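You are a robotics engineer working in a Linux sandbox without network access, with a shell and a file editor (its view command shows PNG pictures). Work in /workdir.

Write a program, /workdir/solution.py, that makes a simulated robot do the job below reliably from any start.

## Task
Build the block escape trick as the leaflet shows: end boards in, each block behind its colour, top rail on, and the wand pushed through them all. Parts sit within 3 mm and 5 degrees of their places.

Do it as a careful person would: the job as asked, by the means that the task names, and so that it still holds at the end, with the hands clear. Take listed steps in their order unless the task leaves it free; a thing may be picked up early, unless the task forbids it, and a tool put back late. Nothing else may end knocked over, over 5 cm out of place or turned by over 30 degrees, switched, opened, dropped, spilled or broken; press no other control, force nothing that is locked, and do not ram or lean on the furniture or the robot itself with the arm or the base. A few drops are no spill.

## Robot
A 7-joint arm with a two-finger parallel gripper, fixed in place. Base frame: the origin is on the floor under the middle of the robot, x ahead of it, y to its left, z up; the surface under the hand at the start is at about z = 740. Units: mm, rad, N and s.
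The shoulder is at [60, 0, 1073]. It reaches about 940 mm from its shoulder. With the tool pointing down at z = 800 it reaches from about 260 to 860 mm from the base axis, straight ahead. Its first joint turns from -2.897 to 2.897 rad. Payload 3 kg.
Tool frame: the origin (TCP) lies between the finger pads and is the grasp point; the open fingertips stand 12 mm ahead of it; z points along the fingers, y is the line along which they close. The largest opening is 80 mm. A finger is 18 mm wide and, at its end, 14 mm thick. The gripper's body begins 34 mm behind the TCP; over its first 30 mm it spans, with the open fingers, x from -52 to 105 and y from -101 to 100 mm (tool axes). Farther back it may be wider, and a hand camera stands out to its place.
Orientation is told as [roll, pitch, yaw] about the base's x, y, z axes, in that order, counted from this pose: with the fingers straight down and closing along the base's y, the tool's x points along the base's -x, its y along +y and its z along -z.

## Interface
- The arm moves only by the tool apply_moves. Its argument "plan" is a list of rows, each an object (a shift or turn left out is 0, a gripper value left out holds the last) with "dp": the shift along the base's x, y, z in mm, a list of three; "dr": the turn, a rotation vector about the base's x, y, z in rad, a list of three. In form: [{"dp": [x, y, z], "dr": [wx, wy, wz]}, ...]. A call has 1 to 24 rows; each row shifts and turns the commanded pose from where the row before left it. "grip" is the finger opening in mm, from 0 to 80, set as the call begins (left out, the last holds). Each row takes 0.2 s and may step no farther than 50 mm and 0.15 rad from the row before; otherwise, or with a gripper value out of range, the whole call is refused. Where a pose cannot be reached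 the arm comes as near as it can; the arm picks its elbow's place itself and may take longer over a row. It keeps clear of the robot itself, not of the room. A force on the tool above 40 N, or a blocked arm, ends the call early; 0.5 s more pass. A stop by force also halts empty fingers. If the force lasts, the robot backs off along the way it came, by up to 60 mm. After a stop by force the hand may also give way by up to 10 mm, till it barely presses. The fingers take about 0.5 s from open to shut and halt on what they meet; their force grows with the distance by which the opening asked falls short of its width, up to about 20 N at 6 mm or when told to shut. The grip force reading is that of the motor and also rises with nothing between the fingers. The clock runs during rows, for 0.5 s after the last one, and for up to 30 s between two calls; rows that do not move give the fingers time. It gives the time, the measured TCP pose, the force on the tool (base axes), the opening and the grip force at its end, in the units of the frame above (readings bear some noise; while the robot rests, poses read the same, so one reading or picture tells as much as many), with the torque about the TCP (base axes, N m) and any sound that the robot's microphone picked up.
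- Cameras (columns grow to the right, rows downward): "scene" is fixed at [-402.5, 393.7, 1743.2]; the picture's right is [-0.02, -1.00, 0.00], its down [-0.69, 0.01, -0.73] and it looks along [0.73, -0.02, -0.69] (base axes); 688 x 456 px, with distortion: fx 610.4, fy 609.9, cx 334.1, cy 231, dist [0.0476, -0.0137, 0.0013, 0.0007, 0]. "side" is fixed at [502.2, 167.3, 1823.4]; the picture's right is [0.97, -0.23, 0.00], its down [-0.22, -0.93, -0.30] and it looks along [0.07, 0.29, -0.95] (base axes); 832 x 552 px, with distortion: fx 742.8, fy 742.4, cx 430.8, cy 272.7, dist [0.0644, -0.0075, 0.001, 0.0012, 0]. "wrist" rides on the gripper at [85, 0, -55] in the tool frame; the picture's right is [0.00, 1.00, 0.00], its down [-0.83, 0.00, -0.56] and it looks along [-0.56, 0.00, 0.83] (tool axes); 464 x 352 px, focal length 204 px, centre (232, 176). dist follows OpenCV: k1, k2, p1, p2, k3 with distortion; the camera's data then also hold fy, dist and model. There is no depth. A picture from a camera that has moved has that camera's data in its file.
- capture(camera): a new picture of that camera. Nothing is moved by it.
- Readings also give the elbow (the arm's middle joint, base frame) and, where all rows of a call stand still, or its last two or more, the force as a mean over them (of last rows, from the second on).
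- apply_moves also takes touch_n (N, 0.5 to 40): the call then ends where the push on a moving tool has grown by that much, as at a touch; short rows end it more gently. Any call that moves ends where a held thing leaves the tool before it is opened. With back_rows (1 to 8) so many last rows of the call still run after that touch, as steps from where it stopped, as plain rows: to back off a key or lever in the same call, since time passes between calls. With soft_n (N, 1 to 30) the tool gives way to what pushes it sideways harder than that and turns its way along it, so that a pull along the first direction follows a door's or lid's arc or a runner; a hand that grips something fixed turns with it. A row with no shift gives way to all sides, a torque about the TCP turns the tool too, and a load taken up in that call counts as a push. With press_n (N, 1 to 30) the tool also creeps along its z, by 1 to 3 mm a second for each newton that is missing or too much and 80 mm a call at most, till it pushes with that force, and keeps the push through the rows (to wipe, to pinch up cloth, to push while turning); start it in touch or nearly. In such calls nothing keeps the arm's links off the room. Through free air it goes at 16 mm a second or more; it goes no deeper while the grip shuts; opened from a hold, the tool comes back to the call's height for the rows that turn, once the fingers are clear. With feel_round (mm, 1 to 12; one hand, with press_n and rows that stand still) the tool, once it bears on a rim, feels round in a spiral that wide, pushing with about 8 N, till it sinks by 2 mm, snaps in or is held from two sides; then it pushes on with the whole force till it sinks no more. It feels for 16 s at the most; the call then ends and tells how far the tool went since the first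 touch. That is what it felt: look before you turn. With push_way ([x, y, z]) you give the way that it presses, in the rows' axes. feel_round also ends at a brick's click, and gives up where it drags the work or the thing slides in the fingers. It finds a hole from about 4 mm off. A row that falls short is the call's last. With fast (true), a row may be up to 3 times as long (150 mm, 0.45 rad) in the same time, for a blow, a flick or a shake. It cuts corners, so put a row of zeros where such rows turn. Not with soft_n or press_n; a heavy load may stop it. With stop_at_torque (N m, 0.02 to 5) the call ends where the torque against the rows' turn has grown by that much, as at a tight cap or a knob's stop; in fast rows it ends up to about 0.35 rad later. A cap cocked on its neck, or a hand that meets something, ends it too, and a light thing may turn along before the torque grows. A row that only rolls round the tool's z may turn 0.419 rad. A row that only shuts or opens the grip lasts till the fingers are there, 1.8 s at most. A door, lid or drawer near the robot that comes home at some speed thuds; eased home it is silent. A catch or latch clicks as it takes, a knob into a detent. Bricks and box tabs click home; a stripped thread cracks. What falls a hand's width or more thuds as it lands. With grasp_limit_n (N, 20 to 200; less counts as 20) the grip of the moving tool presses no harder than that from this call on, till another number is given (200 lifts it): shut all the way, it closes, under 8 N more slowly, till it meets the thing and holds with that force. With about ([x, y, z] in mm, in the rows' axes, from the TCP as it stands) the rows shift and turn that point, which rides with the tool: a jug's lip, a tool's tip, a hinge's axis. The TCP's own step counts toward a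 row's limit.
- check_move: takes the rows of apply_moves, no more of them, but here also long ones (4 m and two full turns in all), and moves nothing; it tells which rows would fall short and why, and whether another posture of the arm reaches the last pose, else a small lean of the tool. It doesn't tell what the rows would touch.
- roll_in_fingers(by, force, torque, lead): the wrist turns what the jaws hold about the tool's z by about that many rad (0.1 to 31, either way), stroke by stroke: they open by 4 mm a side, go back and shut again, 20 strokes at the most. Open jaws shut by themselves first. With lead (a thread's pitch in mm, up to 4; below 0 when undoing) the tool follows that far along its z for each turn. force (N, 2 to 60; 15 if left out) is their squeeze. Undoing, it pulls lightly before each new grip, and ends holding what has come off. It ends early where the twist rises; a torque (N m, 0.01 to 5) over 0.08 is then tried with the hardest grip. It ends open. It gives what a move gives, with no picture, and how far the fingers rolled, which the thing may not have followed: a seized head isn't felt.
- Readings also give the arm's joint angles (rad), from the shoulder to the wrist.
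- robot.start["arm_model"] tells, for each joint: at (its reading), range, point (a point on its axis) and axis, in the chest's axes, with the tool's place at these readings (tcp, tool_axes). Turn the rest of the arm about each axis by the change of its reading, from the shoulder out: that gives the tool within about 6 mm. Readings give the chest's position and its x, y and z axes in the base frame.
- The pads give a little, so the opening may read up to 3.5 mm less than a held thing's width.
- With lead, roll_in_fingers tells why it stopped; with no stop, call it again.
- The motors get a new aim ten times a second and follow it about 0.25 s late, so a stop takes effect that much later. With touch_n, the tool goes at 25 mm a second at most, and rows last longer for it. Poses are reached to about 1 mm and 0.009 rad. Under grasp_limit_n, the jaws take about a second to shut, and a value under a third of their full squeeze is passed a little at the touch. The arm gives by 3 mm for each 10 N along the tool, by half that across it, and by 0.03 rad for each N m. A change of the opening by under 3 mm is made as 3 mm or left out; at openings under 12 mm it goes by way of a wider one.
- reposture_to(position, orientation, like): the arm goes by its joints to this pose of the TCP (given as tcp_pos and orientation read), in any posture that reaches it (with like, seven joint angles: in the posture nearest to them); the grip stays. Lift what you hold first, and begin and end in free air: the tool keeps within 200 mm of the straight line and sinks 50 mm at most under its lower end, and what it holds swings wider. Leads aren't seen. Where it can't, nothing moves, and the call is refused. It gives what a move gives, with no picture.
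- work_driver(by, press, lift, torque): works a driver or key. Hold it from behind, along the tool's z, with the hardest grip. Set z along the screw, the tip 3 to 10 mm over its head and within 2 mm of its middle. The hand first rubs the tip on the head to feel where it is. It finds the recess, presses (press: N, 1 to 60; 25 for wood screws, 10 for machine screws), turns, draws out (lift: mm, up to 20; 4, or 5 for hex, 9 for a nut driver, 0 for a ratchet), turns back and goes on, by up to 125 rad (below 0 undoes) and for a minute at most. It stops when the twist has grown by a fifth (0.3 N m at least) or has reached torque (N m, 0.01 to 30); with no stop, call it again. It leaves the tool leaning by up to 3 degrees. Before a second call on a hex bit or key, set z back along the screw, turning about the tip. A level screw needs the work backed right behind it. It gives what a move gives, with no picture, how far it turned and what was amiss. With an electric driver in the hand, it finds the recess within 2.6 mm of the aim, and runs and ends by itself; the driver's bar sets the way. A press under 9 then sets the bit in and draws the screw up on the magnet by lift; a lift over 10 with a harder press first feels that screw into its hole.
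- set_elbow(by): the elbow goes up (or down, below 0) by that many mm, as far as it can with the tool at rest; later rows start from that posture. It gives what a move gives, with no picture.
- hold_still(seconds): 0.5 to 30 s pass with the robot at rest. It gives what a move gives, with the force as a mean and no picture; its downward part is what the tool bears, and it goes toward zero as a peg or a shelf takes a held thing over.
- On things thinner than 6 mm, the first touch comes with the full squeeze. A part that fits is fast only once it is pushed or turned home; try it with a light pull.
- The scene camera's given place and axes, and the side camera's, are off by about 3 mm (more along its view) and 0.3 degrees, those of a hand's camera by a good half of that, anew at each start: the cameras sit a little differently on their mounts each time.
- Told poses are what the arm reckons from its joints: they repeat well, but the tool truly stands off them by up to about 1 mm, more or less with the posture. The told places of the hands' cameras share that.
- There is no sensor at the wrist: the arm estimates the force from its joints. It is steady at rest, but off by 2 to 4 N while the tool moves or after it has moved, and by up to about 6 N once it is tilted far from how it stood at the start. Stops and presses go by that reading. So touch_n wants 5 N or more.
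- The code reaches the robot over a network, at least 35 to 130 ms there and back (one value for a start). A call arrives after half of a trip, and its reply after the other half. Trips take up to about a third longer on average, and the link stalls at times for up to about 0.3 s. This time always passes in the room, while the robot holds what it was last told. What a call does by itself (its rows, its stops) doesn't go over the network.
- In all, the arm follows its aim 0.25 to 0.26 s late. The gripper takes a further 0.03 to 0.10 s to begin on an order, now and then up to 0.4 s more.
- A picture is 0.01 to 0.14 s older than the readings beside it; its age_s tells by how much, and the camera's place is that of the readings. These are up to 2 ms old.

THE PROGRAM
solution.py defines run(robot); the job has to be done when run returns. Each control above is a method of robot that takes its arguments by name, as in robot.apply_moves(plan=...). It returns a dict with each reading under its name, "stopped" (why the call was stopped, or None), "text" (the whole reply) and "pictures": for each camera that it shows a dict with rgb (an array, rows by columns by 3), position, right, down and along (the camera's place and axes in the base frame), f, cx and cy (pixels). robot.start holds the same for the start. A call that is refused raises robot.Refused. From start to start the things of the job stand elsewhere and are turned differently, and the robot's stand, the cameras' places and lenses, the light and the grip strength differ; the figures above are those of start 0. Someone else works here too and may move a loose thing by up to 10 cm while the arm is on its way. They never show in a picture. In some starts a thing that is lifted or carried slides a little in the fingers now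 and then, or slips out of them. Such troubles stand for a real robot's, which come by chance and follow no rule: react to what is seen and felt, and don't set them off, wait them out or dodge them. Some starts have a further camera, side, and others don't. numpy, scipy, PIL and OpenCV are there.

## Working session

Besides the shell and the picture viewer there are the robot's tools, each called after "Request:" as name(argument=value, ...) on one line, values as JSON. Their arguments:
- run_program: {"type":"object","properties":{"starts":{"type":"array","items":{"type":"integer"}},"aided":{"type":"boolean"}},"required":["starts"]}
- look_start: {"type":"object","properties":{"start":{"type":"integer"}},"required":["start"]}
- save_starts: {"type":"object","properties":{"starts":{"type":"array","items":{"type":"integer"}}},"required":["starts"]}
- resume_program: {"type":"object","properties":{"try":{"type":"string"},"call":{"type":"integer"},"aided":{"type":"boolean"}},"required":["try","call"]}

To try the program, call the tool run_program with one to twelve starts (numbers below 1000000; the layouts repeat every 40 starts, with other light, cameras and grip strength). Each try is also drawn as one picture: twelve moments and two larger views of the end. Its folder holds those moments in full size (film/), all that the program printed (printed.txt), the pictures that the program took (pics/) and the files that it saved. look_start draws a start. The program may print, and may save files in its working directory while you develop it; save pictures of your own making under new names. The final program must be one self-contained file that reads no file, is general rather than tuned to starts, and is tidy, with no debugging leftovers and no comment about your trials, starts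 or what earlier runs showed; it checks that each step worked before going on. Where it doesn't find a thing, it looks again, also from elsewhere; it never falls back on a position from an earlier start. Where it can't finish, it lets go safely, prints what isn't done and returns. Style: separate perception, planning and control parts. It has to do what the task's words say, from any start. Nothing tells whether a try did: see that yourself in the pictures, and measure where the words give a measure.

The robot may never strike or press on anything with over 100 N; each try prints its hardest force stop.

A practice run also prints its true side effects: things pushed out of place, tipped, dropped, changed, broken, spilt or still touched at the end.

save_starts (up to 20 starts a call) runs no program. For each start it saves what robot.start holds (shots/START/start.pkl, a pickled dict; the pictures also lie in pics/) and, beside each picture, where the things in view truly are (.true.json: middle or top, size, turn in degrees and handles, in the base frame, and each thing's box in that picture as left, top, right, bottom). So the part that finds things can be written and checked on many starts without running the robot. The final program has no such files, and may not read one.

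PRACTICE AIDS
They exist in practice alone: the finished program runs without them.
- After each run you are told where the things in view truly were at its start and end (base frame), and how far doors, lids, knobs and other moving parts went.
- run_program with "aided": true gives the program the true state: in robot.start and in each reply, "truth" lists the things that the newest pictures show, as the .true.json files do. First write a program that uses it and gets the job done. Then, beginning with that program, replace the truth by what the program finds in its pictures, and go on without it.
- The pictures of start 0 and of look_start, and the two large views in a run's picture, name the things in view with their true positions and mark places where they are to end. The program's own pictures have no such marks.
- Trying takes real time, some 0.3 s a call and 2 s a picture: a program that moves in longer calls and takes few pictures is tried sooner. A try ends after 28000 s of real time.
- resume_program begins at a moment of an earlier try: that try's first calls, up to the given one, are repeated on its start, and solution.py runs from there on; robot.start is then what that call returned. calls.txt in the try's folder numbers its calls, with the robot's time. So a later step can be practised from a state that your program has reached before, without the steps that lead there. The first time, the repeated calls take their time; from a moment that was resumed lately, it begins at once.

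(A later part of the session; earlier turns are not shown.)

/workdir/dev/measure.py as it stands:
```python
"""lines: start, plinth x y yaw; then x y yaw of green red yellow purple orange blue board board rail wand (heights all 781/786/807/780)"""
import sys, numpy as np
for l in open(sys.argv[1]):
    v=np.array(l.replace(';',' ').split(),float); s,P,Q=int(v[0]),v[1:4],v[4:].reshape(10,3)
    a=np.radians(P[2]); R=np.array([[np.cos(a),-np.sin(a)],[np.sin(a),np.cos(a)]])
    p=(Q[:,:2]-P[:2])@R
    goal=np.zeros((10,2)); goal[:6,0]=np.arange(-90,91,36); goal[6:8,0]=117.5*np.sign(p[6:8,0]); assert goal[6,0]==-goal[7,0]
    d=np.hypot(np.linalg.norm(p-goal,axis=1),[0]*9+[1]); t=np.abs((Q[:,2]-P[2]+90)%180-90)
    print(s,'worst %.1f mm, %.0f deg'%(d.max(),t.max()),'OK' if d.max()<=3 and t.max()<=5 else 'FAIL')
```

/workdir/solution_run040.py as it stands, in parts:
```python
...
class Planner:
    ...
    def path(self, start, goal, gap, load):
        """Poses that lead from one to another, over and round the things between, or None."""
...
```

View /workdir/runs/040_start1038/film.png

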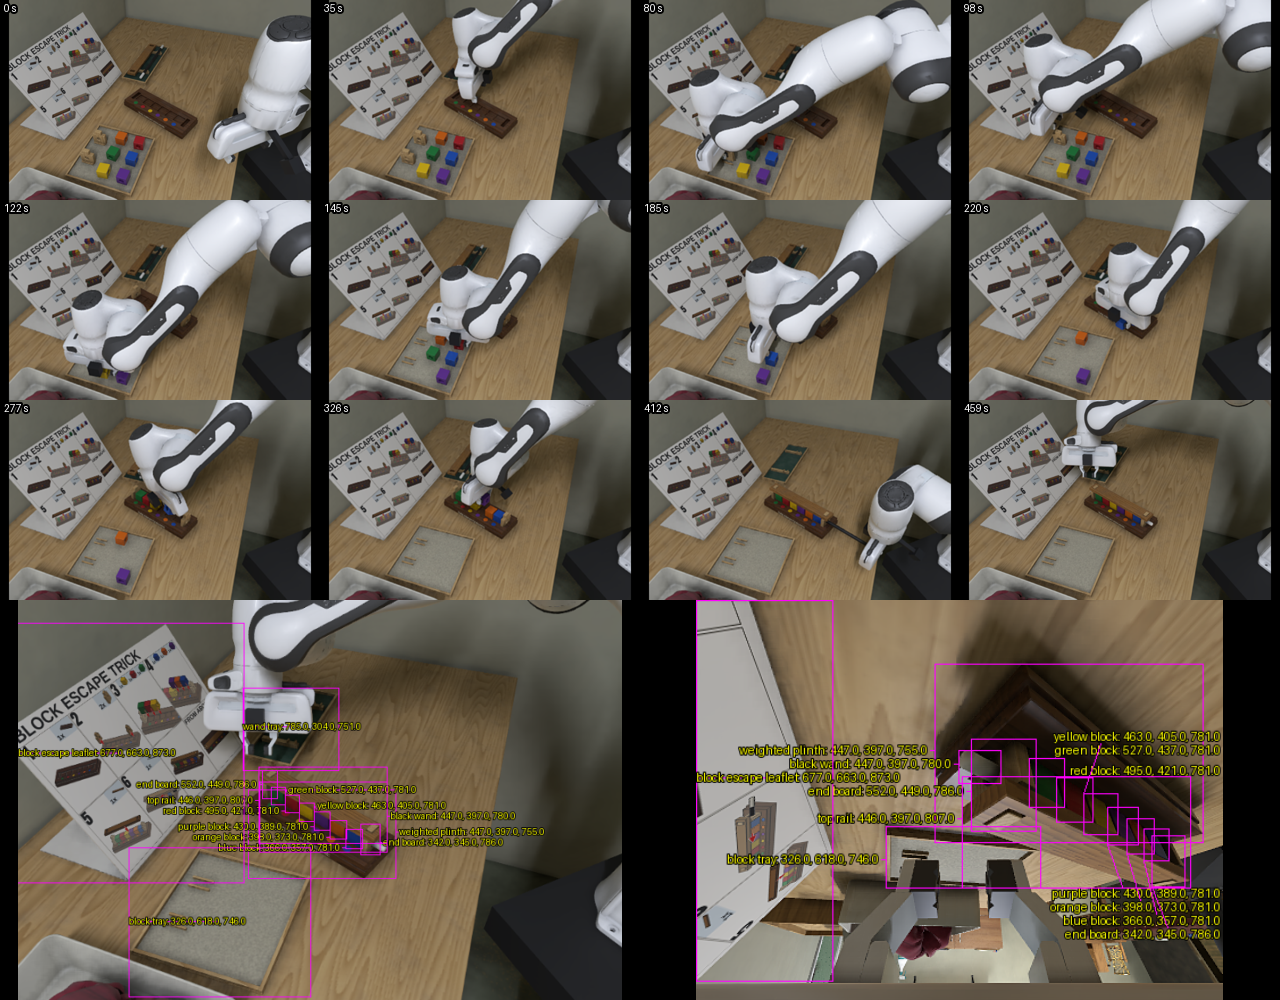

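```bash
cd /workdir; ls runs/040_start1038/pics | wc -l; ls runs/040_start1038/pics | head -8; cat runs/040_start1038/pics/$(ls runs/040_start1038/pics | grep json | sed -n 20p) | head -c 500; echo; awk '{print $4}' runs/040_start1038/calls.txt | sort | uniq -c
```

```text
124
000_scene.json
000_scene.png
000_side.json
000_side.png
000_wrist.json
000_wrist.png
005_wrist.json
005_wrist.png
{"position": [345.1, 610.1, 891.6], "right": [-0.5905, -0.807, 0.0049], "down": [-0.6635, 0.4888, 0.5664], "along": [-0.4595, 0.3312, -0.8241], "f": 204.5, "cx": 232.0, "cy": 176.0, "age_s": 0.039}
    206 apply_moves
     59 capture
```

```bash
cd /workdir; python3 - <<'E'
import cv2,numpy as np
im=cv2.imread('runs/040_start1038/film/11_459s.png') if __import__('os').path.exists('runs/040_start1038/film/11_459s.png') else None
im=cv2.imread('runs/040_start1038/pics/000_scene.png'); print(im.shape)
s=cv2.imread('runs/040_start1038/film/'+sorted(__import__('os').listdir('runs/040_start1038/film'))[0]); print(s.shape)
h,w=s.shape[:2]
cv2.imwrite('v/m.png',cv2.resize(s[:int(h*0.75),:int(w*0.45)],None,fx=900/(w*0.45),fy=900/(w*0.45),interpolation=cv2.INTER_CUBIC))
E
```

```text
(456, 688, 3)
(400, 640, 3)
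```

View /workdir/v/m.png

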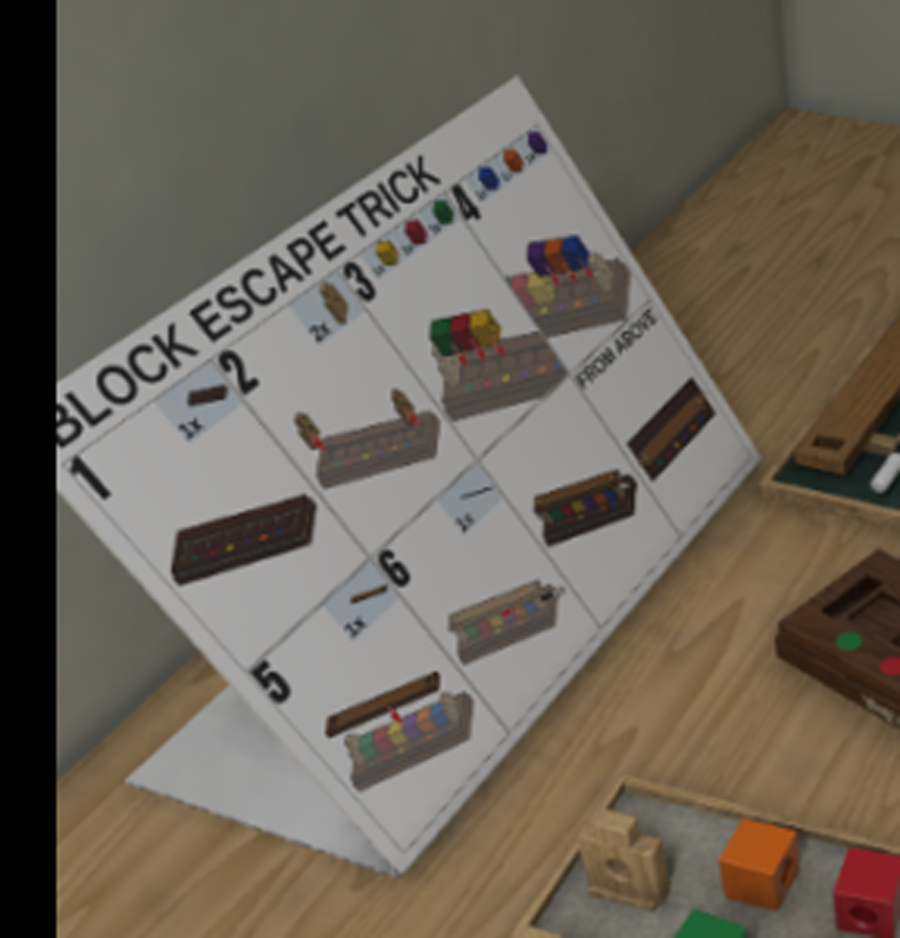

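```bash
cd /workdir
cmp solution.py solution_run040.py && echo same
```

```text
same
```

Request:
run_program(starts=[1047,1048,1049,1050,1051,1052,1053,1054,1055,1056])

```text
start 1047: the program ran to its end; ended at 395 s after 221 calls; force stops 0; side effects: none; picture: runs/041_start1047/film.png
truly, at the start (base frame, mm): weighted plinth middle [564.0, -173.0, 755.0], turned 82.0 degrees; green block middle [648.0, 218.0, 762.0], turned -95.0 degrees; red block middle [584.0, 152.0, 762.0], turned -84.0 degrees; yellow block middle [648.0, 284.0, 762.0], turned -174.0 degrees; purple block middle [584.0, 284.0, 762.0], turned -90.0 degrees; orange block middle [648.0, 152.0, 762.0], turned 0.0 degrees; blue block middle [566.0, 226.0, 762.0], turned 176.0 degrees; end board middle [715.0, 258.0, 774.0], turned -90.0 degrees; end board middle [715.0, 178.0, 774.0], turned -90.0 degrees; top rail middle [742.0, -340.0, 762.0], turned -90.0 degrees; black wand middle [692.0, -340.0, 762.0], turned -90.0 degrees; block tray middle [650.0, 218.0, 746.0], turned -90.0 degrees
truly, at the end (base frame, mm): weighted plinth middle [564.0, -173.0, 755.0], turned 82.0 degrees; green block middle [551.0, -262.0, 781.0], turned -99.0 degrees; red block middle [557.0, -227.0, 781.0], turned -98.0 degrees; yellow block middle [562.0, -191.0, 781.0], turned 82.0 degrees; purple block middle [567.0, -156.0, 781.0], turned -98.0 degrees; orange block middle [572.0, -120.0, 781.0], turned -98.0 degrees; blue block middle [577.0, -84.0, 781.0], turned 82.0 degrees; end board middle [581.0, -57.0, 786.0], turned -98.0 degrees; end board middle [547.0, -289.0, 786.0], turned -99.0 degrees; top rail middle [565.0, -172.0, 807.0], turned -99.0 degrees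; black wand middle [564.0, -174.0, 780.0], turned 82.0 degrees; block tray middle [650.0, 218.0, 746.0], turned -90.0 degrees; block escape leaflet middle [896.0, 26.0, 873.0], turned -89.0 degrees; wand tray middle [720.0, -340.0, 751.0], turned -90.0 degrees

start 1048: the program ran to its end; ended at 436 s after 236 calls; force stops 0; side effects: none; picture: runs/041_start1048/film.png
truly, at the start (base frame, mm): weighted plinth middle [603.0, -119.0, 755.0], turned -164.0 degrees; green block middle [604.0, 166.0, 762.0], turned -99.0 degrees; red block middle [536.0, 104.0, 762.0], turned -88.0 degrees; yellow block middle [609.0, 232.0, 762.0], turned -178.0 degrees; purple block middle [545.0, 236.0, 762.0], turned -94.0 degrees; orange block middle [599.0, 100.0, 762.0], turned -4.0 degrees; blue block middle [555.0, 189.0, 762.0], turned 178.0 degrees; end board middle [674.0, 201.0, 774.0], turned -94.0 degrees; end board middle [668.0, 121.0, 774.0], turned -94.0 degrees; top rail middle [742.0, -390.0, 762.0], turned -90.0 degrees; black wand middle [692.0, -390.0, 762.0], turned -90.0 degrees; block tray middle [606.0, 166.0, 746.0], turned -94.0 degrees
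truly, at the end (base frame, mm): weighted plinth middle [603.0, -119.0, 755.0], turned -165.0 degrees; green block middle [690.0, -95.0, 781.0], turned -164.0 degrees; red block middle [655.0, -105.0, 781.0], turned -165.0 degrees; yellow block middle [621.0, -114.0, 781.0], turned -165.0 degrees; purple block middle [586.0, -123.0, 781.0], turned -165.0 degrees; orange block middle [551.0, -133.0, 781.0], turned 16.0 degrees; blue block middle [517.0, -142.0, 781.0], turned -165.0 degrees; end board middle [490.0, -150.0, 786.0], turned -165.0 degrees; end board middle [716.0, -87.0, 786.0], turned -165.0 degrees; top rail middle [604.0, -119.0, 807.0], turned 16.0 degrees; black wand middle [603.0, -118.0, 780.0], turned 15.0 degrees; block escape leaflet middle [895.0, -70.0, 873.0], turned -90.0 degrees; block tray middle [606.0, 166.0, 746.0], turned -94.0 degrees; wand tray middle [720.0, -390.0, 751.0], turned -90.0 degrees

start 1049: the program ran to its end; ended at 389 s after 218 calls; force stops 0; side effects: none; picture: runs/041_start1049/film.png
truly, at the start (base frame, mm): weighted plinth middle [444.0, 411.0, 755.0], turned -47.0 degrees; green block middle [219.0, 727.0, 762.0], turned -45.0 degrees; red block middle [228.0, 635.0, 762.0], turned -34.0 degrees; yellow block middle [169.0, 769.0, 762.0], turned -124.0 degrees; purple block middle [127.0, 720.0, 762.0], turned -40.0 degrees; orange block middle [266.0, 666.0, 762.0], turned 44.0 degrees; blue block middle [178.0, 678.0, 762.0], turned 50.0 degrees; end board middle [232.0, 804.0, 774.0], turned -40.0 degrees; end board middle [293.0, 752.0, 774.0], turned -40.0 degrees; top rail middle [699.0, 427.0, 762.0], turned -44.0 degrees; black wand middle [664.0, 391.0, 762.0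], turned -44.0 degrees; wand tray middle [684.0, 411.0, 751.0], turned -44.0 degrees
truly, at the end (base frame, mm): weighted plinth middle [444.0, 411.0, 755.0], turned -46.0 degrees; green block middle [382.0, 477.0, 781.0], turned -46.0 degrees; red block middle [407.0, 451.0, 781.0], turned -47.0 degrees; yellow block middle [432.0, 424.0, 781.0], turned 133.0 degrees; purple block middle [456.0, 398.0, 781.0], turned -47.0 degrees; orange block middle [481.0, 372.0, 781.0], turned -46.0 degrees; blue block middle [506.0, 346.0, 781.0], turned -47.0 degrees; end board middle [525.0, 326.0, 786.0], turned -46.0 degrees; end board middle [363.0, 496.0, 786.0], turned -46.0 degrees; top rail middle [443.0, 411.0, 807.0], turned -46.0 degrees; black wand middle [444.0, 411.0, 780.0], turned 133.0 degrees; block tray middle [220.0, 728.0, 746.0], turned -40.0 degrees; block escape leaflet middle [589.0, 751.0, 873.0], turned -45.0 degrees; wand tray middle [684.0, 411.0, 751.0], turned -44.0 degrees

start 1050: the program ran to its end; ended at 376 s after 210 calls; force stops 0; side effects: none; picture: runs/041_start1050/film.png
truly, at the start (base frame, mm): weighted plinth middle [490.0, 527.0, 755.0], turned -160.0 degrees; green block middle [329.0, 698.0, 762.0], turned -52.0 degrees; red block middle [327.0, 606.0, 762.0], turned -41.0 degrees; yellow block middle [283.0, 746.0, 762.0], turned -131.0 degrees; purple block middle [237.0, 703.0, 762.0], turned -47.0 degrees; orange block middle [374.0, 650.0, 762.0], turned 43.0 degrees; blue block middle [282.0, 654.0, 762.0], turned 43.0 degrees; end board middle [350.0, 773.0, 774.0], turned -47.0 degrees; end board middle [405.0, 715.0, 774.0], turned -47.0 degrees; top rail middle [787.0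, 397.0, 762.0], turned -47.0 degrees; black wand middle [751.0, 363.0, 762.0], turned -47.0 degrees; block tray middle [330.0, 700.0, 746.0], turned -47.0 degrees
truly, at the end (base frame, mm): weighted plinth middle [490.0, 527.0, 755.0], turned -160.0 degrees; green block middle [575.0, 558.0, 781.0], turned 20.0 degrees; red block middle [541.0, 546.0, 781.0], turned 20.0 degrees; yellow block middle [507.0, 534.0, 781.0], turned -160.0 degrees; purple block middle [474.0, 521.0, 781.0], turned -160.0 degrees; orange block middle [440.0, 509.0, 781.0], turned 20.0 degrees; blue block middle [406.0, 497.0, 781.0], turned 20.0 degrees; end board middle [600.0, 568.0, 786.0], turned 20.0 degrees; end board middle [380.0, 487.0, 786.0], turned 20.0 degrees; top rail middle [490.0, 527.0, 807.0], turned 20.0 degrees; black wand middle [489.0, 527.0, 780.0], turned 20.0 degrees; block escape leaflet middle [693.0, 715.0, 873.0], turned -45.0 degrees; wand tray middle [771.0, 382.0, 751.0], turned -47.0 degrees; block tray middle [330.0, 700.0, 746.0], turned -47.0 degrees

start 1051: the program ran to its end; ended at 439 s after 235 calls; force stops 0; side effects: none; picture: runs/041_start1051/film.png
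truly, at the start (base frame, mm): weighted plinth middle [501.0, 457.0, 755.0], turned -39.0 degrees; green block middle [266.0, 758.0, 762.0], turned -31.0 degrees; red block middle [297.0, 671.0, 762.0], turned -20.0 degrees; yellow block middle [207.0, 787.0, 762.0], turned -110.0 degrees; purple block middle [180.0, 746.0, 762.0], turned 162.0 degrees; orange block middle [315.0, 743.0, 762.0], turned -113.0 degrees; blue block middle [238.0, 700.0, 762.0], turned 64.0 degrees; end board middle [260.0, 836.0, 774.0], turned -26.0 degrees; end board middle [332.0, 800.0, 774.0], turned -26.0 degrees; top rail middle [717.0, 468.0, 762.0], turned -45.0 degrees; black wand middle [682.0, 432.0, 762.0], turned -45.0 degrees
truly, at the end (base frame, mm): weighted plinth middle [501.0, 457.0, 755.0], turned -39.0 degrees; green block middle [431.0, 514.0, 781.0], turned -39.0 degrees; red block middle [459.0, 492.0, 781.0], turned -39.0 degrees; yellow block middle [487.0, 469.0, 781.0], turned 142.0 degrees; purple block middle [515.0, 446.0, 781.0], turned 141.0 degrees; orange block middle [543.0, 424.0, 781.0], turned 141.0 degrees; blue block middle [572.0, 401.0, 781.0], turned -39.0 degrees; end board middle [593.0, 384.0, 786.0], turned 141.0 degrees; end board middle [409.0, 531.0, 786.0], turned 141.0 degrees; top rail middle [501.0, 458.0, 807.0], turned -38.0 degrees; black wand middle [501.0, 458.0, 780.0], turned -39.0 degrees; block tray middle [267.0, 760.0, 746.0], turned -26.0 degrees; block escape leaflet middle [606.0, 803.0, 873.0], turned -46.0 degrees; wand tray middle [703.0, 453.0, 751.0], turned -44.0 degrees

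start 1052: the program ran to its end; ended at 455 s after 239 calls; force stops 0; side effects: none; picture: runs/041_start1052/film.png
truly, at the start (base frame, mm): weighted plinth middle [619.0, 261.0, 755.0], turned -46.0 degrees; green block middle [359.0, 578.0, 762.0], turned -41.0 degrees; red block middle [374.0, 488.0, 762.0], turned -30.0 degrees; yellow block middle [305.0, 617.0, 762.0], turned -120.0 degrees; purple block middle [267.0, 566.0, 762.0], turned -36.0 degrees; orange block middle [412.0, 539.0, 762.0], turned 54.0 degrees; blue block middle [321.0, 527.0, 762.0], turned 54.0 degrees; end board middle [366.0, 656.0, 774.0], turned -36.0 degrees; end board middle [430.0, 609.0, 774.0], turned -36.0 degrees; top rail middle [824.0, 288.0, 762.0], turned -42.0 degrees; black wand middle [790.0, 251.0, 762.0], turned -42.0 degrees
truly, at the end (base frame, mm): weighted plinth middle [619.0, 261.0, 755.0], turned -46.0 degrees; green block middle [556.0, 326.0, 781.0], turned -46.0 degrees; red block middle [581.0, 300.0, 781.0], turned -46.0 degrees; yellow block middle [606.0, 274.0, 781.0], turned 134.0 degrees; purple block middle [631.0, 248.0, 781.0], turned -47.0 degrees; orange block middle [656.0, 221.0, 781.0], turned -46.0 degrees; blue block middle [681.0, 197.0, 783.0], turned -46.0 degrees; end board middle [700.0, 177.0, 787.0], turned -46.0 degrees; end board middle [537.0, 346.0, 786.0], turned -46.0 degrees; top rail middle [619.0, 262.0, 807.0], turned -46.0 degrees; black wand middle [621.0, 260.0, 781.0], turned 134.0 degrees; block tray middle [360.0, 580.0, 746.0], turned -36.0 degrees; block escape leaflet middle [718.0, 619.0, 873.0], turned -45.0 degrees; wand tray middle [809.0, 272.0, 751.0], turned -42.0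 degrees

start 1053: the program ran to its end; ended at 377 s after 200 calls; force stops 0; side effects: none; picture: runs/041_start1053/film.png
truly, at the start (base frame, mm): weighted plinth middle [388.0, 417.0, 755.0], turned -169.0 degrees; green block middle [274.0, 683.0, 762.0], turned -141.0 degrees; red block middle [294.0, 572.0, 762.0], turned -52.0 degrees; yellow block middle [231.0, 717.0, 762.0], turned -128.0 degrees; purple block middle [187.0, 671.0, 762.0], turned -44.0 degrees; orange block middle [326.0, 625.0, 762.0], turned 46.0 degrees; blue block middle [234.0, 625.0, 762.0], turned 46.0 degrees; end board middle [297.0, 747.0, 774.0], turned -44.0 degrees; end board middle [354.0, 691.0, 774.0], turned -44.0 degrees; top rail middle [757.0, 358.0, 762.0], turned -43.0 degrees; black wand middle [722.0, 321.0, 762.0], turned -43.0 degrees
truly, at the end (base frame, mm): weighted plinth middle [388.0, 417.0, 755.0], turned -169.0 degrees; green block middle [476.0, 435.0, 781.0], turned -169.0 degrees; red block middle [441.0, 428.0, 781.0], turned 11.0 degrees; yellow block middle [406.0, 421.0, 781.0], turned -169.0 degrees; purple block middle [370.0, 414.0, 781.0], turned 11.0 degrees; orange block middle [335.0, 407.0, 781.0], turned 11.0 degrees; blue block middle [300.0, 400.0, 781.0], turned 11.0 degrees; end board middle [273.0, 395.0, 786.0], turned 11.0 degrees; end board middle [503.0, 440.0, 786.0], turned -169.0 degrees; top rail middle [388.0, 418.0, 807.0], turned 11.0 degrees; black wand middle [386.0, 417.0, 780.0], turned -169.0 degrees; wand tray middle [742.0, 342.0, 751.0], turned -43.0 degrees; block escape leaflet middle [655.0, 680.0, 873.0], turned -45.0 degrees; block tray middle [280.0, 672.0, 746.0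], turned -44.0 degrees

start 1054: the program ran to its end; ended at 421 s after 234 calls; force stops 0; side effects: none; picture: runs/041_start1054/film.png
truly, at the start (base frame, mm): weighted plinth middle [564.0, -81.0, 755.0], turned 5.0 degrees; green block middle [628.0, 173.0, 762.0], turned -99.0 degrees; red block middle [560.0, 111.0, 762.0], turned -88.0 degrees; yellow block middle [632.0, 239.0, 762.0], turned -178.0 degrees; purple block middle [568.0, 243.0, 762.0], turned -94.0 degrees; orange block middle [624.0, 107.0, 762.0], turned -4.0 degrees; blue block middle [564.0, 177.0, 762.0], turned -4.0 degrees; end board middle [697.0, 209.0, 774.0], turned -94.0 degrees; end board middle [692.0, 129.0, 774.0], turned -94.0 degrees; top rail middle [742.0, -390.0, 762.0], turned -90.0 degrees; black wand middle [692.0, -390.0, 762.0], turned -90.0 degrees; block tray middle [630.0, 173.0, 746.0], turned -94.0 degrees; red t-shirt middle [644.0, 426.0, 790.0], its own corners (two of the hem, then the upper outer ends) [[601.0, 328.0, 746.0], [619.0, 360.0, 745.0], [684.0, 330.0, 774.0], [669.0, 330.0, 748.0]], the middle of its top edge [666.0, 484.0, 823.0], 12% lying open; washing basket middle [650.0, 430.0, 782.0], turned 180.0 degrees
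truly, at the end (base frame, mm): weighted plinth middle [564.0, -81.0, 755.0], turned 5.0 degrees; green block middle [475.0, -89.0, 781.0], turned -175.0 degrees; red block middle [511.0, -86.0, 781.0], turned -175.0 degrees; yellow block middle [546.0, -83.0, 781.0], turned -175.0 degrees; purple block middle [582.0, -79.0, 781.0], turned -175.0 degrees; orange block middle [618.0, -76.0, 781.0], turned 5.0 degrees; blue block middle [653.0, -73.0, 781.0], turned 6.0 degrees; end board middle [681.0, -71.0, 786.0], turned -175.0 degrees; end board middle [447.0, -92.0, 786.0], turned -175.0 degrees; top rail middle [565.0, -81.0, 807.0], turned 5.0 degrees; black wand middle [564.0, -81.0, 780.0], turned 5.0 degrees; block escape leaflet middle [897.0, -96.0, 873.0], turned -90.0 degrees; block tray middle [630.0, 173.0, 746.0], turned -94.0 degrees; wand tray middle [720.0, -390.0, 751.0], turned -90.0 degrees

start 1055: the program ran to its end; ended at 391 s after 209 calls; force stops 0; side effects: none; picture: runs/041_start1055/film.png
truly, at the start (base frame, mm): weighted plinth middle [477.0, 423.0, 755.0], turned 157.0 degrees; green block middle [327.0, 691.0, 762.0], turned -44.0 degrees; red block middle [339.0, 600.0, 762.0], turned -33.0 degrees; yellow block middle [276.0, 733.0, 762.0], turned -123.0 degrees; purple block middle [236.0, 683.0, 762.0], turned -39.0 degrees; orange block middle [364.0, 652.0, 762.0], turned 106.0 degrees; blue block middle [287.0, 641.0, 762.0], turned 51.0 degrees; end board middle [338.0, 769.0, 774.0], turned -39.0 degrees; end board middle [401.0, 719.0, 774.0], turned -39.0 degrees; top rail middle [799.0, 390.0, 762.0], turned -47.0 degrees; black wand middle [763.0, 355.0, 762.0], turned -47.0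 degrees
truly, at the end (base frame, mm): weighted plinth middle [478.0, 423.0, 755.0], turned 157.0 degrees; green block middle [561.0, 388.0, 781.0], turned -23.0 degrees; red block middle [528.0, 402.0, 781.0], turned -23.0 degrees; yellow block middle [494.0, 416.0, 781.0], turned 158.0 degrees; purple block middle [461.0, 430.0, 781.0], turned -23.0 degrees; orange block middle [428.0, 444.0, 781.0], turned 157.0 degrees; blue block middle [395.0, 458.0, 781.0], turned -23.0 degrees; end board middle [586.0, 377.0, 786.0], turned -23.0 degrees; end board middle [369.0, 469.0, 786.0], turned -23.0 degrees; top rail middle [478.0, 423.0, 807.0], turned -23.0 degrees; black wand middle [478.0, 423.0, 780.0], turned -23.0 degrees; wand tray middle [783.0, 375.0, 751.0], turned -47.0 degrees; block escape leaflet middle [682.0, 725.0, 873.0], turned -45.0 degrees

start 1056: the program ran to its end; ended at 428 s after 255 calls; force stops 0; side effects: none; picture: runs/041_start1056/film.png
truly, at the start (base frame, mm): weighted plinth middle [565.0, 107.0, 755.0], turned 156.0 degrees; green block middle [609.0, 347.0, 762.0], turned -93.0 degrees; red block middle [562.0, 265.0, 762.0], turned -64.0 degrees; yellow block middle [606.0, 413.0, 762.0], turned -172.0 degrees; purple block middle [542.0, 411.0, 762.0], turned -88.0 degrees; orange block middle [612.0, 282.0, 762.0], turned 2.0 degrees; blue block middle [545.0, 345.0, 762.0], turned 2.0 degrees; end board middle [674.0, 390.0, 774.0], turned -88.0 degrees; end board middle [677.0, 310.0, 774.0], turned -88.0 degrees; top rail middle [739.0, -208.0, 762.0], turned -91.0 degrees; black wand middle [689.0, -208.0, 762.0], turned -91.0 degrees
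truly, at the end (base frame, mm): weighted plinth middle [565.0, 107.0, 755.0], turned 156.0 degrees; green block middle [648.0, 71.0, 781.0], turned 156.0 degrees; red block middle [615.0, 85.0, 781.0], turned 156.0 degrees; yellow block middle [582.0, 100.0, 781.0], turned 156.0 degrees; purple block middle [550.0, 114.0, 781.0], turned -24.0 degrees; orange block middle [517.0, 129.0, 781.0], turned -24.0 degrees; blue block middle [484.0, 144.0, 781.0], turned -24.0 degrees; end board middle [673.0, 59.0, 786.0], turned -24.0 degrees; end board middle [459.0, 155.0, 786.0], turned -24.0 degrees; top rail middle [567.0, 107.0, 807.0], turned -24.0 degrees; black wand middle [566.0, 107.0, 780.0], turned -24.0 degrees; block escape leaflet middle [895.0, 130.0, 873.0], turned -90.0 degrees; wand tray middle [717.0, -208.0, 751.0], turned -91.0 degrees; block tray middle [611.0, 348.0, 746.0], turned -88.0 degrees
```

```bash
cd /workdir; cat > dev/end041.txt <<'E'
1047 564 -173 82; 551 -262 -99 557 -227 -98 562 -191 82 567 -156 -98 572 -120 -98 577 -84 82 581 -57 -98 547 -289 -99 565 -172 -99 564 -174 82
1048 603 -119 -165; 690 -95 -164 655 -105 -165 621 -114 -165 586 -123 -165 551 -133 16 517 -142 -165 490 -150 -165 716 -87 -165 604 -119 16 603 -118 15
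1049 444 411 -46; 382 477 -46 407 451 -47 432 424 133 456 398 -47 481 372 -46 506 346 -47 525 326 -46 363 496 -46 443 411 -46 444 411 133
1050 490 527 -160; 575 558 20 541 546 20 507 534 -160 474 521 -160 440 509 20 406 497 20 600 568 20 380 487 20 490 527 20 489 527 20
1051 501 457 -39; 431 514 -39 459 492 -39 487 469 142 515 446 141 543 424 141 572 401 -39 593 384 141 409 531 141 501 458 -38 501 458 -39
1052 619 261 -46; 556 326 -46 581 300 -46 606 274 134 631 248 -47 656 221 -46 681 197 -46 700 177 -46 537 346 -46 619 262 -46 621 260 134
1053 388 417 -169; 476 435 -169 441 428 11 406 421 -169 370 414 11 335 407 11 300 400 11 273 395 11 503 440 -169 388 418 11 386 417 -169
1054 564 -81 5; 475 -89 -175 511 -86 -175 546 -83 -175 582 -79 -175 618 -76 5 653 -73 6 681 -71 -175 447 -92 -175 565 -81 5 564 -81 5
1055 478 423 157; 561 388 -23 528 402 -23 494 416 158 461 430 -23 428 444 157 395 458 -23 586 377 -23 369 469 -23 478 423 -23 478 423 -23
1056 565 107 156; 648 71 156 615 85 156 582 100 156 550 114 -24 517 129 -24 484 144 -24 673 59 -24 459 155 -24 567 107 -24 566 107 -24
E
python3 dev/measure.py dev/end041.txt; cat runs/041*/printed.txt; python3 - <<'E'
import cv2,numpy as np,glob,json
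F=sorted(glob.glob('/workdir/runs/041_start1052/pics/*wrist.png')); print(len(F))
ims=[]
for f in F[-12:]:
    im=cv2.imread(f); cv2.putText(im,f.split('/')[-1][:3],(4,18),0,0.6,(255,255,255),2); ims.append(im)
cv2.imwrite('/workdir/v/m.png',np.vstack([np.hstack(ims[r:r+3]) for r in range(0,12,3)]))
E
tail -42 runs/041_start1052/calls.txt | awk '{printf "%s:%s:%s  ",$1,$2,substr($4,1,1)}'
```

```text
1047 worst 1.4 mm, 1 deg OK
1048 worst 1.7 mm, 1 deg OK
1049 worst 1.4 mm, 1 deg OK
1050 worst 1.4 mm, 0 deg OK
1051 worst 1.4 mm, 1 deg OK
1052 worst 2.4 mm, 1 deg OK
1053 worst 2.2 mm, 0 deg OK
1054 worst 1.0 mm, 1 deg OK
1055 worst 1.0 mm, 1 deg OK
1056 worst 2.0 mm, 0 deg OK
57
198:369.3:a  199:371.3:a  200:372.8:a  201:374.2:a  202:379.7:a  203:385.1:a  204:389.6:a  205:391.1:a  206:392.6:a  207:395.4:a  208:395.5:c  209:401.1:a  210:402.1:a  211:402.3:c  212:408.6:a  213:408.7:c  214:411.1:a  215:413.1:a  216:414.6:a  217:415.4:a  218:416.5:a  219:417.9:a  220:419.4:a  221:422.0:a  222:422.1:c  223:427.9:a  224:428.9:a  225:429.1:c  226:435.2:a  227:435.3:c  228:437.6:a  229:439.5:a  230:441.1:a  231:442.0:a  232:442.9:a  233:444.3:a  234:445.7:a  235:448.3:a  236:448.5:c  237:454.1:a  238:455.1:a  239:455.3:c  
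```

```bash
cd /workdir && cmp solution.py solution_run040.py && echo same && wc -l solution.py && ls runs | tail -25
```

```text
same
2209 solution.py
039_start234
039_start263
039_start268
040_start1035
040_start1036
040_start1037
040_start1038
040_start1039
040_start1040
040_start1041
040_start1042
040_start1043
040_start1044
040_start1045
040_start1046
041_start1047
041_start1048
041_start1049
041_start1050
041_start1051
041_start1052
041_start1053
041_start1054
041_start1055
041_start1056
```

View /workdir/v/m.png

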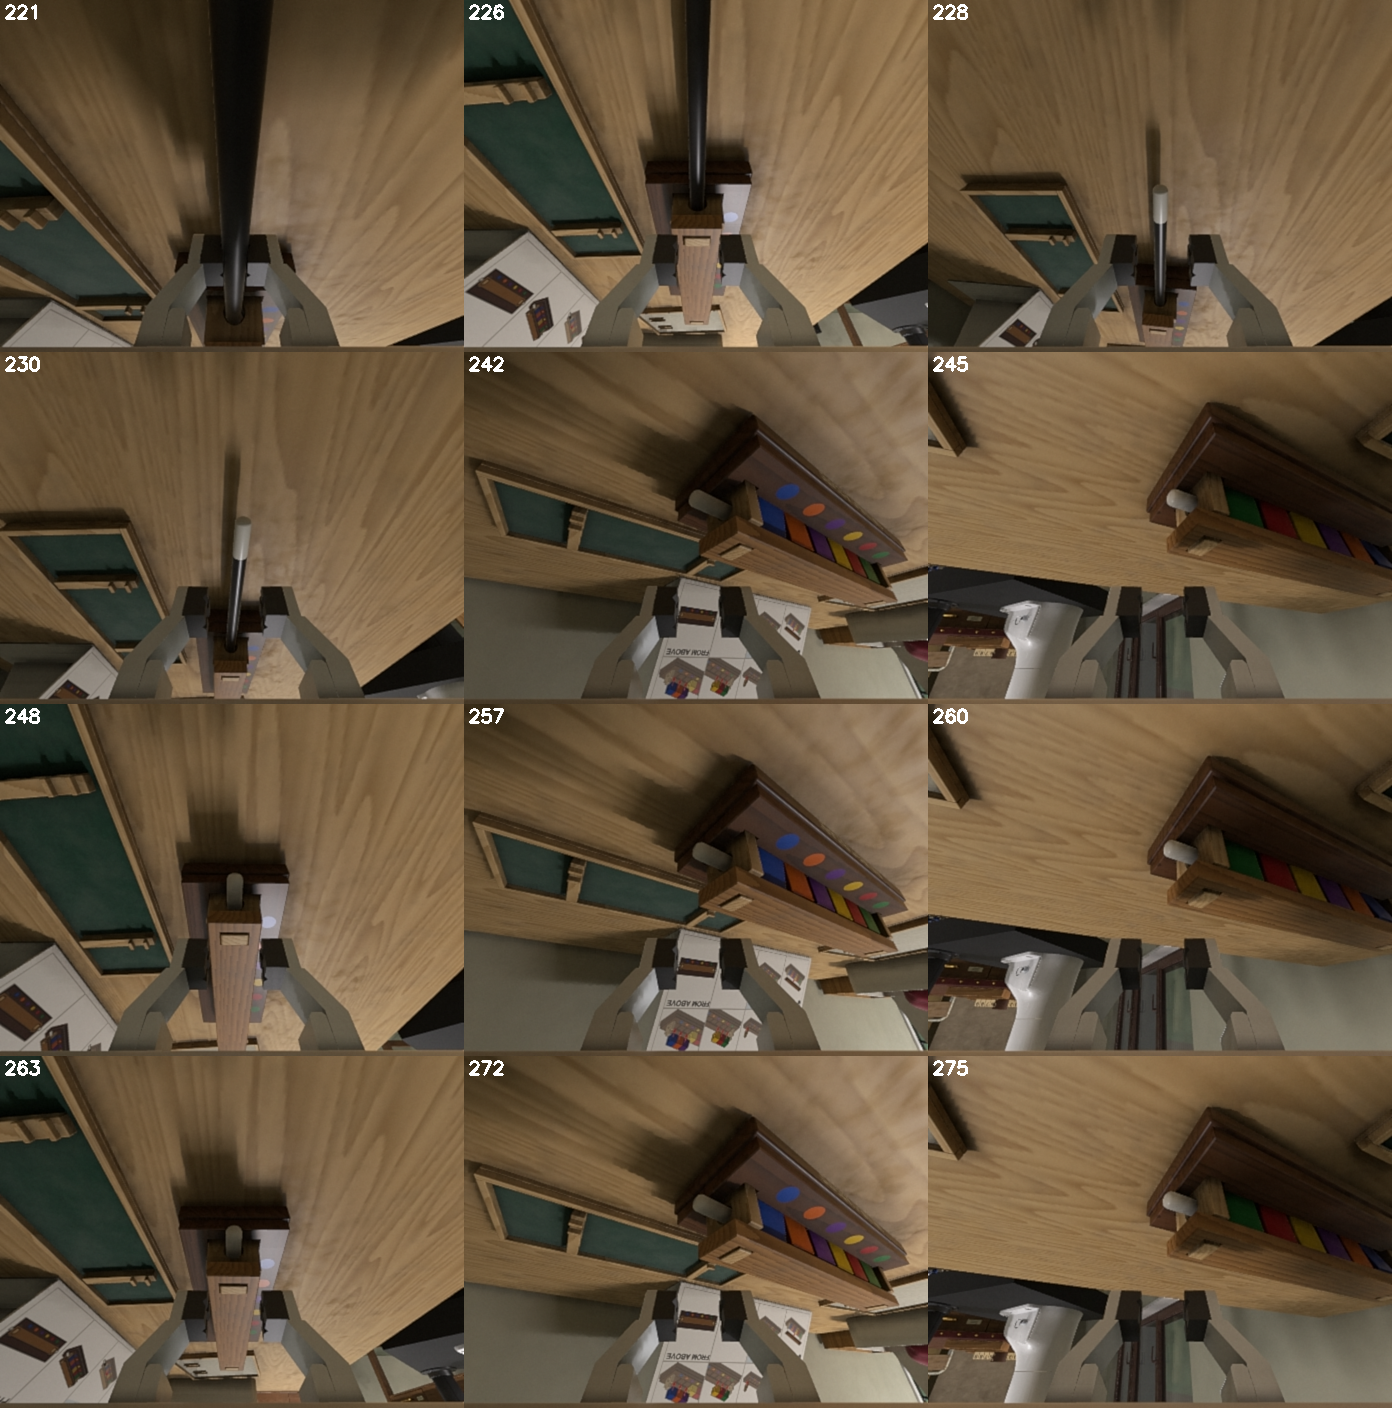

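```bash
cd /workdir && sed -n 185,240p runs/041_start1052/calls.txt | cut -c1-200; grep -n "def " solution.py | sed -n 95,200p
```

```text
185 347.5 s apply_moves
186 348.6 s apply_moves
187 348.8 s capture
188 352.4 s apply_moves
189 352.6 s capture
190 357.9 s apply_moves
191 359.4 s apply_moves
192 360.9 s apply_moves
193 361.0 s capture
194 364.4 s apply_moves
195 364.6 s capture
196 366.8 s apply_moves
197 366.9 s capture
198 369.3 s apply_moves
199 371.3 s apply_moves
200 372.8 s apply_moves
201 374.2 s apply_moves
202 379.7 s apply_moves
203 385.1 s apply_moves
204 389.6 s apply_moves
205 391.1 s apply_moves
206 392.6 s apply_moves
207 395.4 s apply_moves
208 395.5 s capture
209 401.1 s apply_moves
210 402.1 s apply_moves
211 402.3 s capture
212 408.6 s apply_moves
213 408.7 s capture
214 411.1 s apply_moves
215 413.1 s apply_moves
216 414.6 s apply_moves
217 415.4 s apply_moves
218 416.5 s apply_moves
219 417.9 s apply_moves
220 419.4 s apply_moves
221 422.0 s apply_moves
222 422.1 s capture
223 427.9 s apply_moves
224 428.9 s apply_moves
225 429.1 s capture
226 435.2 s apply_moves
227 435.3 s capture
228 437.6 s apply_moves
229 439.5 s apply_moves
230 441.1 s apply_moves
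231 442.0 s apply_moves
232 442.9 s apply_moves
233 444.3 s apply_moves
234 445.7 s apply_moves
235 448.3 s apply_moves
236 448.5 s capture
237 454.1 s apply_moves
238 455.1 s apply_moves
239 455.3 s capture
871:    def solids(self, *without):
875:    def blockers(self, *things):
878:    def outside(self, places):
884:    def seated(self):
887:    def vacant(self, part):
892:    def loose(self, *without):
895:    def take_overview(self, views):
900:    def calibrate(self, views):
915:    def read_dots(self, views):
928:    def polish(self, thing, pose, views, blockers):
938:    def adopt(self, thing, poses, views, expected=False):
950:    def is_backdrop(self, poses):
955:    def locate(self, thing, views, centre=None, radius=140, leaning=False):
980:    def nearby(self, shape, pose, views, blockers, step=3.0):
985:    def track(self, thing, views):
996:    def track_in_holes(self, views):
1001:        def fitted_near(middle):
1013:    def in_sight(self, thing, view):
1020:    def refresh(self, things, views):
1032:    def assembly(self):
1037:    def over_assembly(self, whole, pose):
1041:    def sight_assembly(self, whole, pose, views):
1044:    def locate_assembly(self, views, centre, radius):
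1055:    def track_plinth(self, views):
1070:    def is_shoved(self, before, after):
1078:        def mismatch(share):
1084:    def move_plinth(self, pose):
1089:    def in_holes(self, offset):
1095:    def levelled_wand(self):
1098:    def wand_offset(self):
1101:    def seat_of(self, part, pose):
1110:    def track_held(self, thing, view, doubted):
1114:        def slipped(places, swings):
1118:        def fitted(start, shifts, turns, blur, handicap):
1137:    def bare_table(self, places, radius):
1157:def polar(poses):
1167:def from_polar(rows):
1172:def lean(tools):
1176:def effort(starts, goals):
1182:def outward(point):
1187:def heading_of(picture):
1193:def survey_sweeps(heading):
1195:    def pose(azimuth, radius):
1204:def free_air(tool):
1213:    def __init__(self, model, chest, home):
1219:    def forward(self, angles):
1232:    def postures(self, goals):
1253:    def margin(self, goals):
1264:def both_ways(*amounts):
1268:def pinches(axis, width, point, depths, cost=0.0, pitches=(0, 10, 20, 35, 45)):
1280:def rolled(grasps, roll):
1287:def clear_of(shape, grasps):
1292:def block_grasps(shape):
1297:def board_grasps():
1301:def rail_grasps():
1313:def wand_grasps(offsets, rolls, depths):
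1318:def threading_grasps():
1335:    def __init__(self, thing, grasp):
1339:    def allow_for(self, error):
1344:    def catch(self, tool, width):
1348:    def pose(self, tool):
1351:    def solids(self):
1355:def body(gap, load):
1368:    def __init__(self, anchor, local, hover, entry, leeway=2.2, back=Z, cost=0.0):
1373:    def pose(self):
1377:    def back(self):
1381:def assign_places(scene):
1398:    def __init__(self, scene, reach):
1402:    def obstacles(self, *without):
1408:    def failures(self, poses):
1413:    def strain(self, stops, widths, wider, obstacles):
1418:        def charge(rows, chosen, measure, least, ample, price):
1432:    def picking(self, thing, pose, grasps):
1439:    def is_free(self, thing, place):
1445:    def placing(self, thing, places, grasps, grace=0.0):
1466:    def good_grasps(self, thing, pose, grasps, hand, most=240):
1474:    def grasp(self, thing, hand, direct=True, indirect=True):
1485:    def supposing(self, changes):
1494:    def around(self, thing, reach):
1500:    def hindrance(self, thing, hand):
1502:        def frees(group):
1511:    def drags(self, part, hand):
1529:    def drag(self, thing, hand):
1539:    def spare_poses(self, thing):
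1551:    def spare_place(self, thing, grasps, costs):
1561:    def stopover(self, thing, poses, grasps, costs, onward_costs):
1579:    def place(self, load, places):
1587:    def stroke(self, wand, hand):
1603:    def viewpoint(self, target, distance, yaw, slant, load):
1620:    def path(self, start, goal, gap, load):
1671:    def __init__(self, robot):
1676:    def read(self, reply):
1681:    def call(self, control, **arguments):
1693:    def follow(self, poses, step=48.0, **options):
1704:    def feel(self, pose, step=5.0):
1708:    def press(self, poses, **options):
1713:    def rebase(self):
1719:    def settle(self, goal, back, lever):
1729:    def grip(self, gap):
1732:    def holds(self, width):
1735:    def is_wound_up(self):
1738:    def reposture(self, angles):
1743:    def picture(self):
1750:    def __init__(self, robot):
1760:    def move(self, poses, **options):
1771:    def travel(self, goal, gap=None):
```

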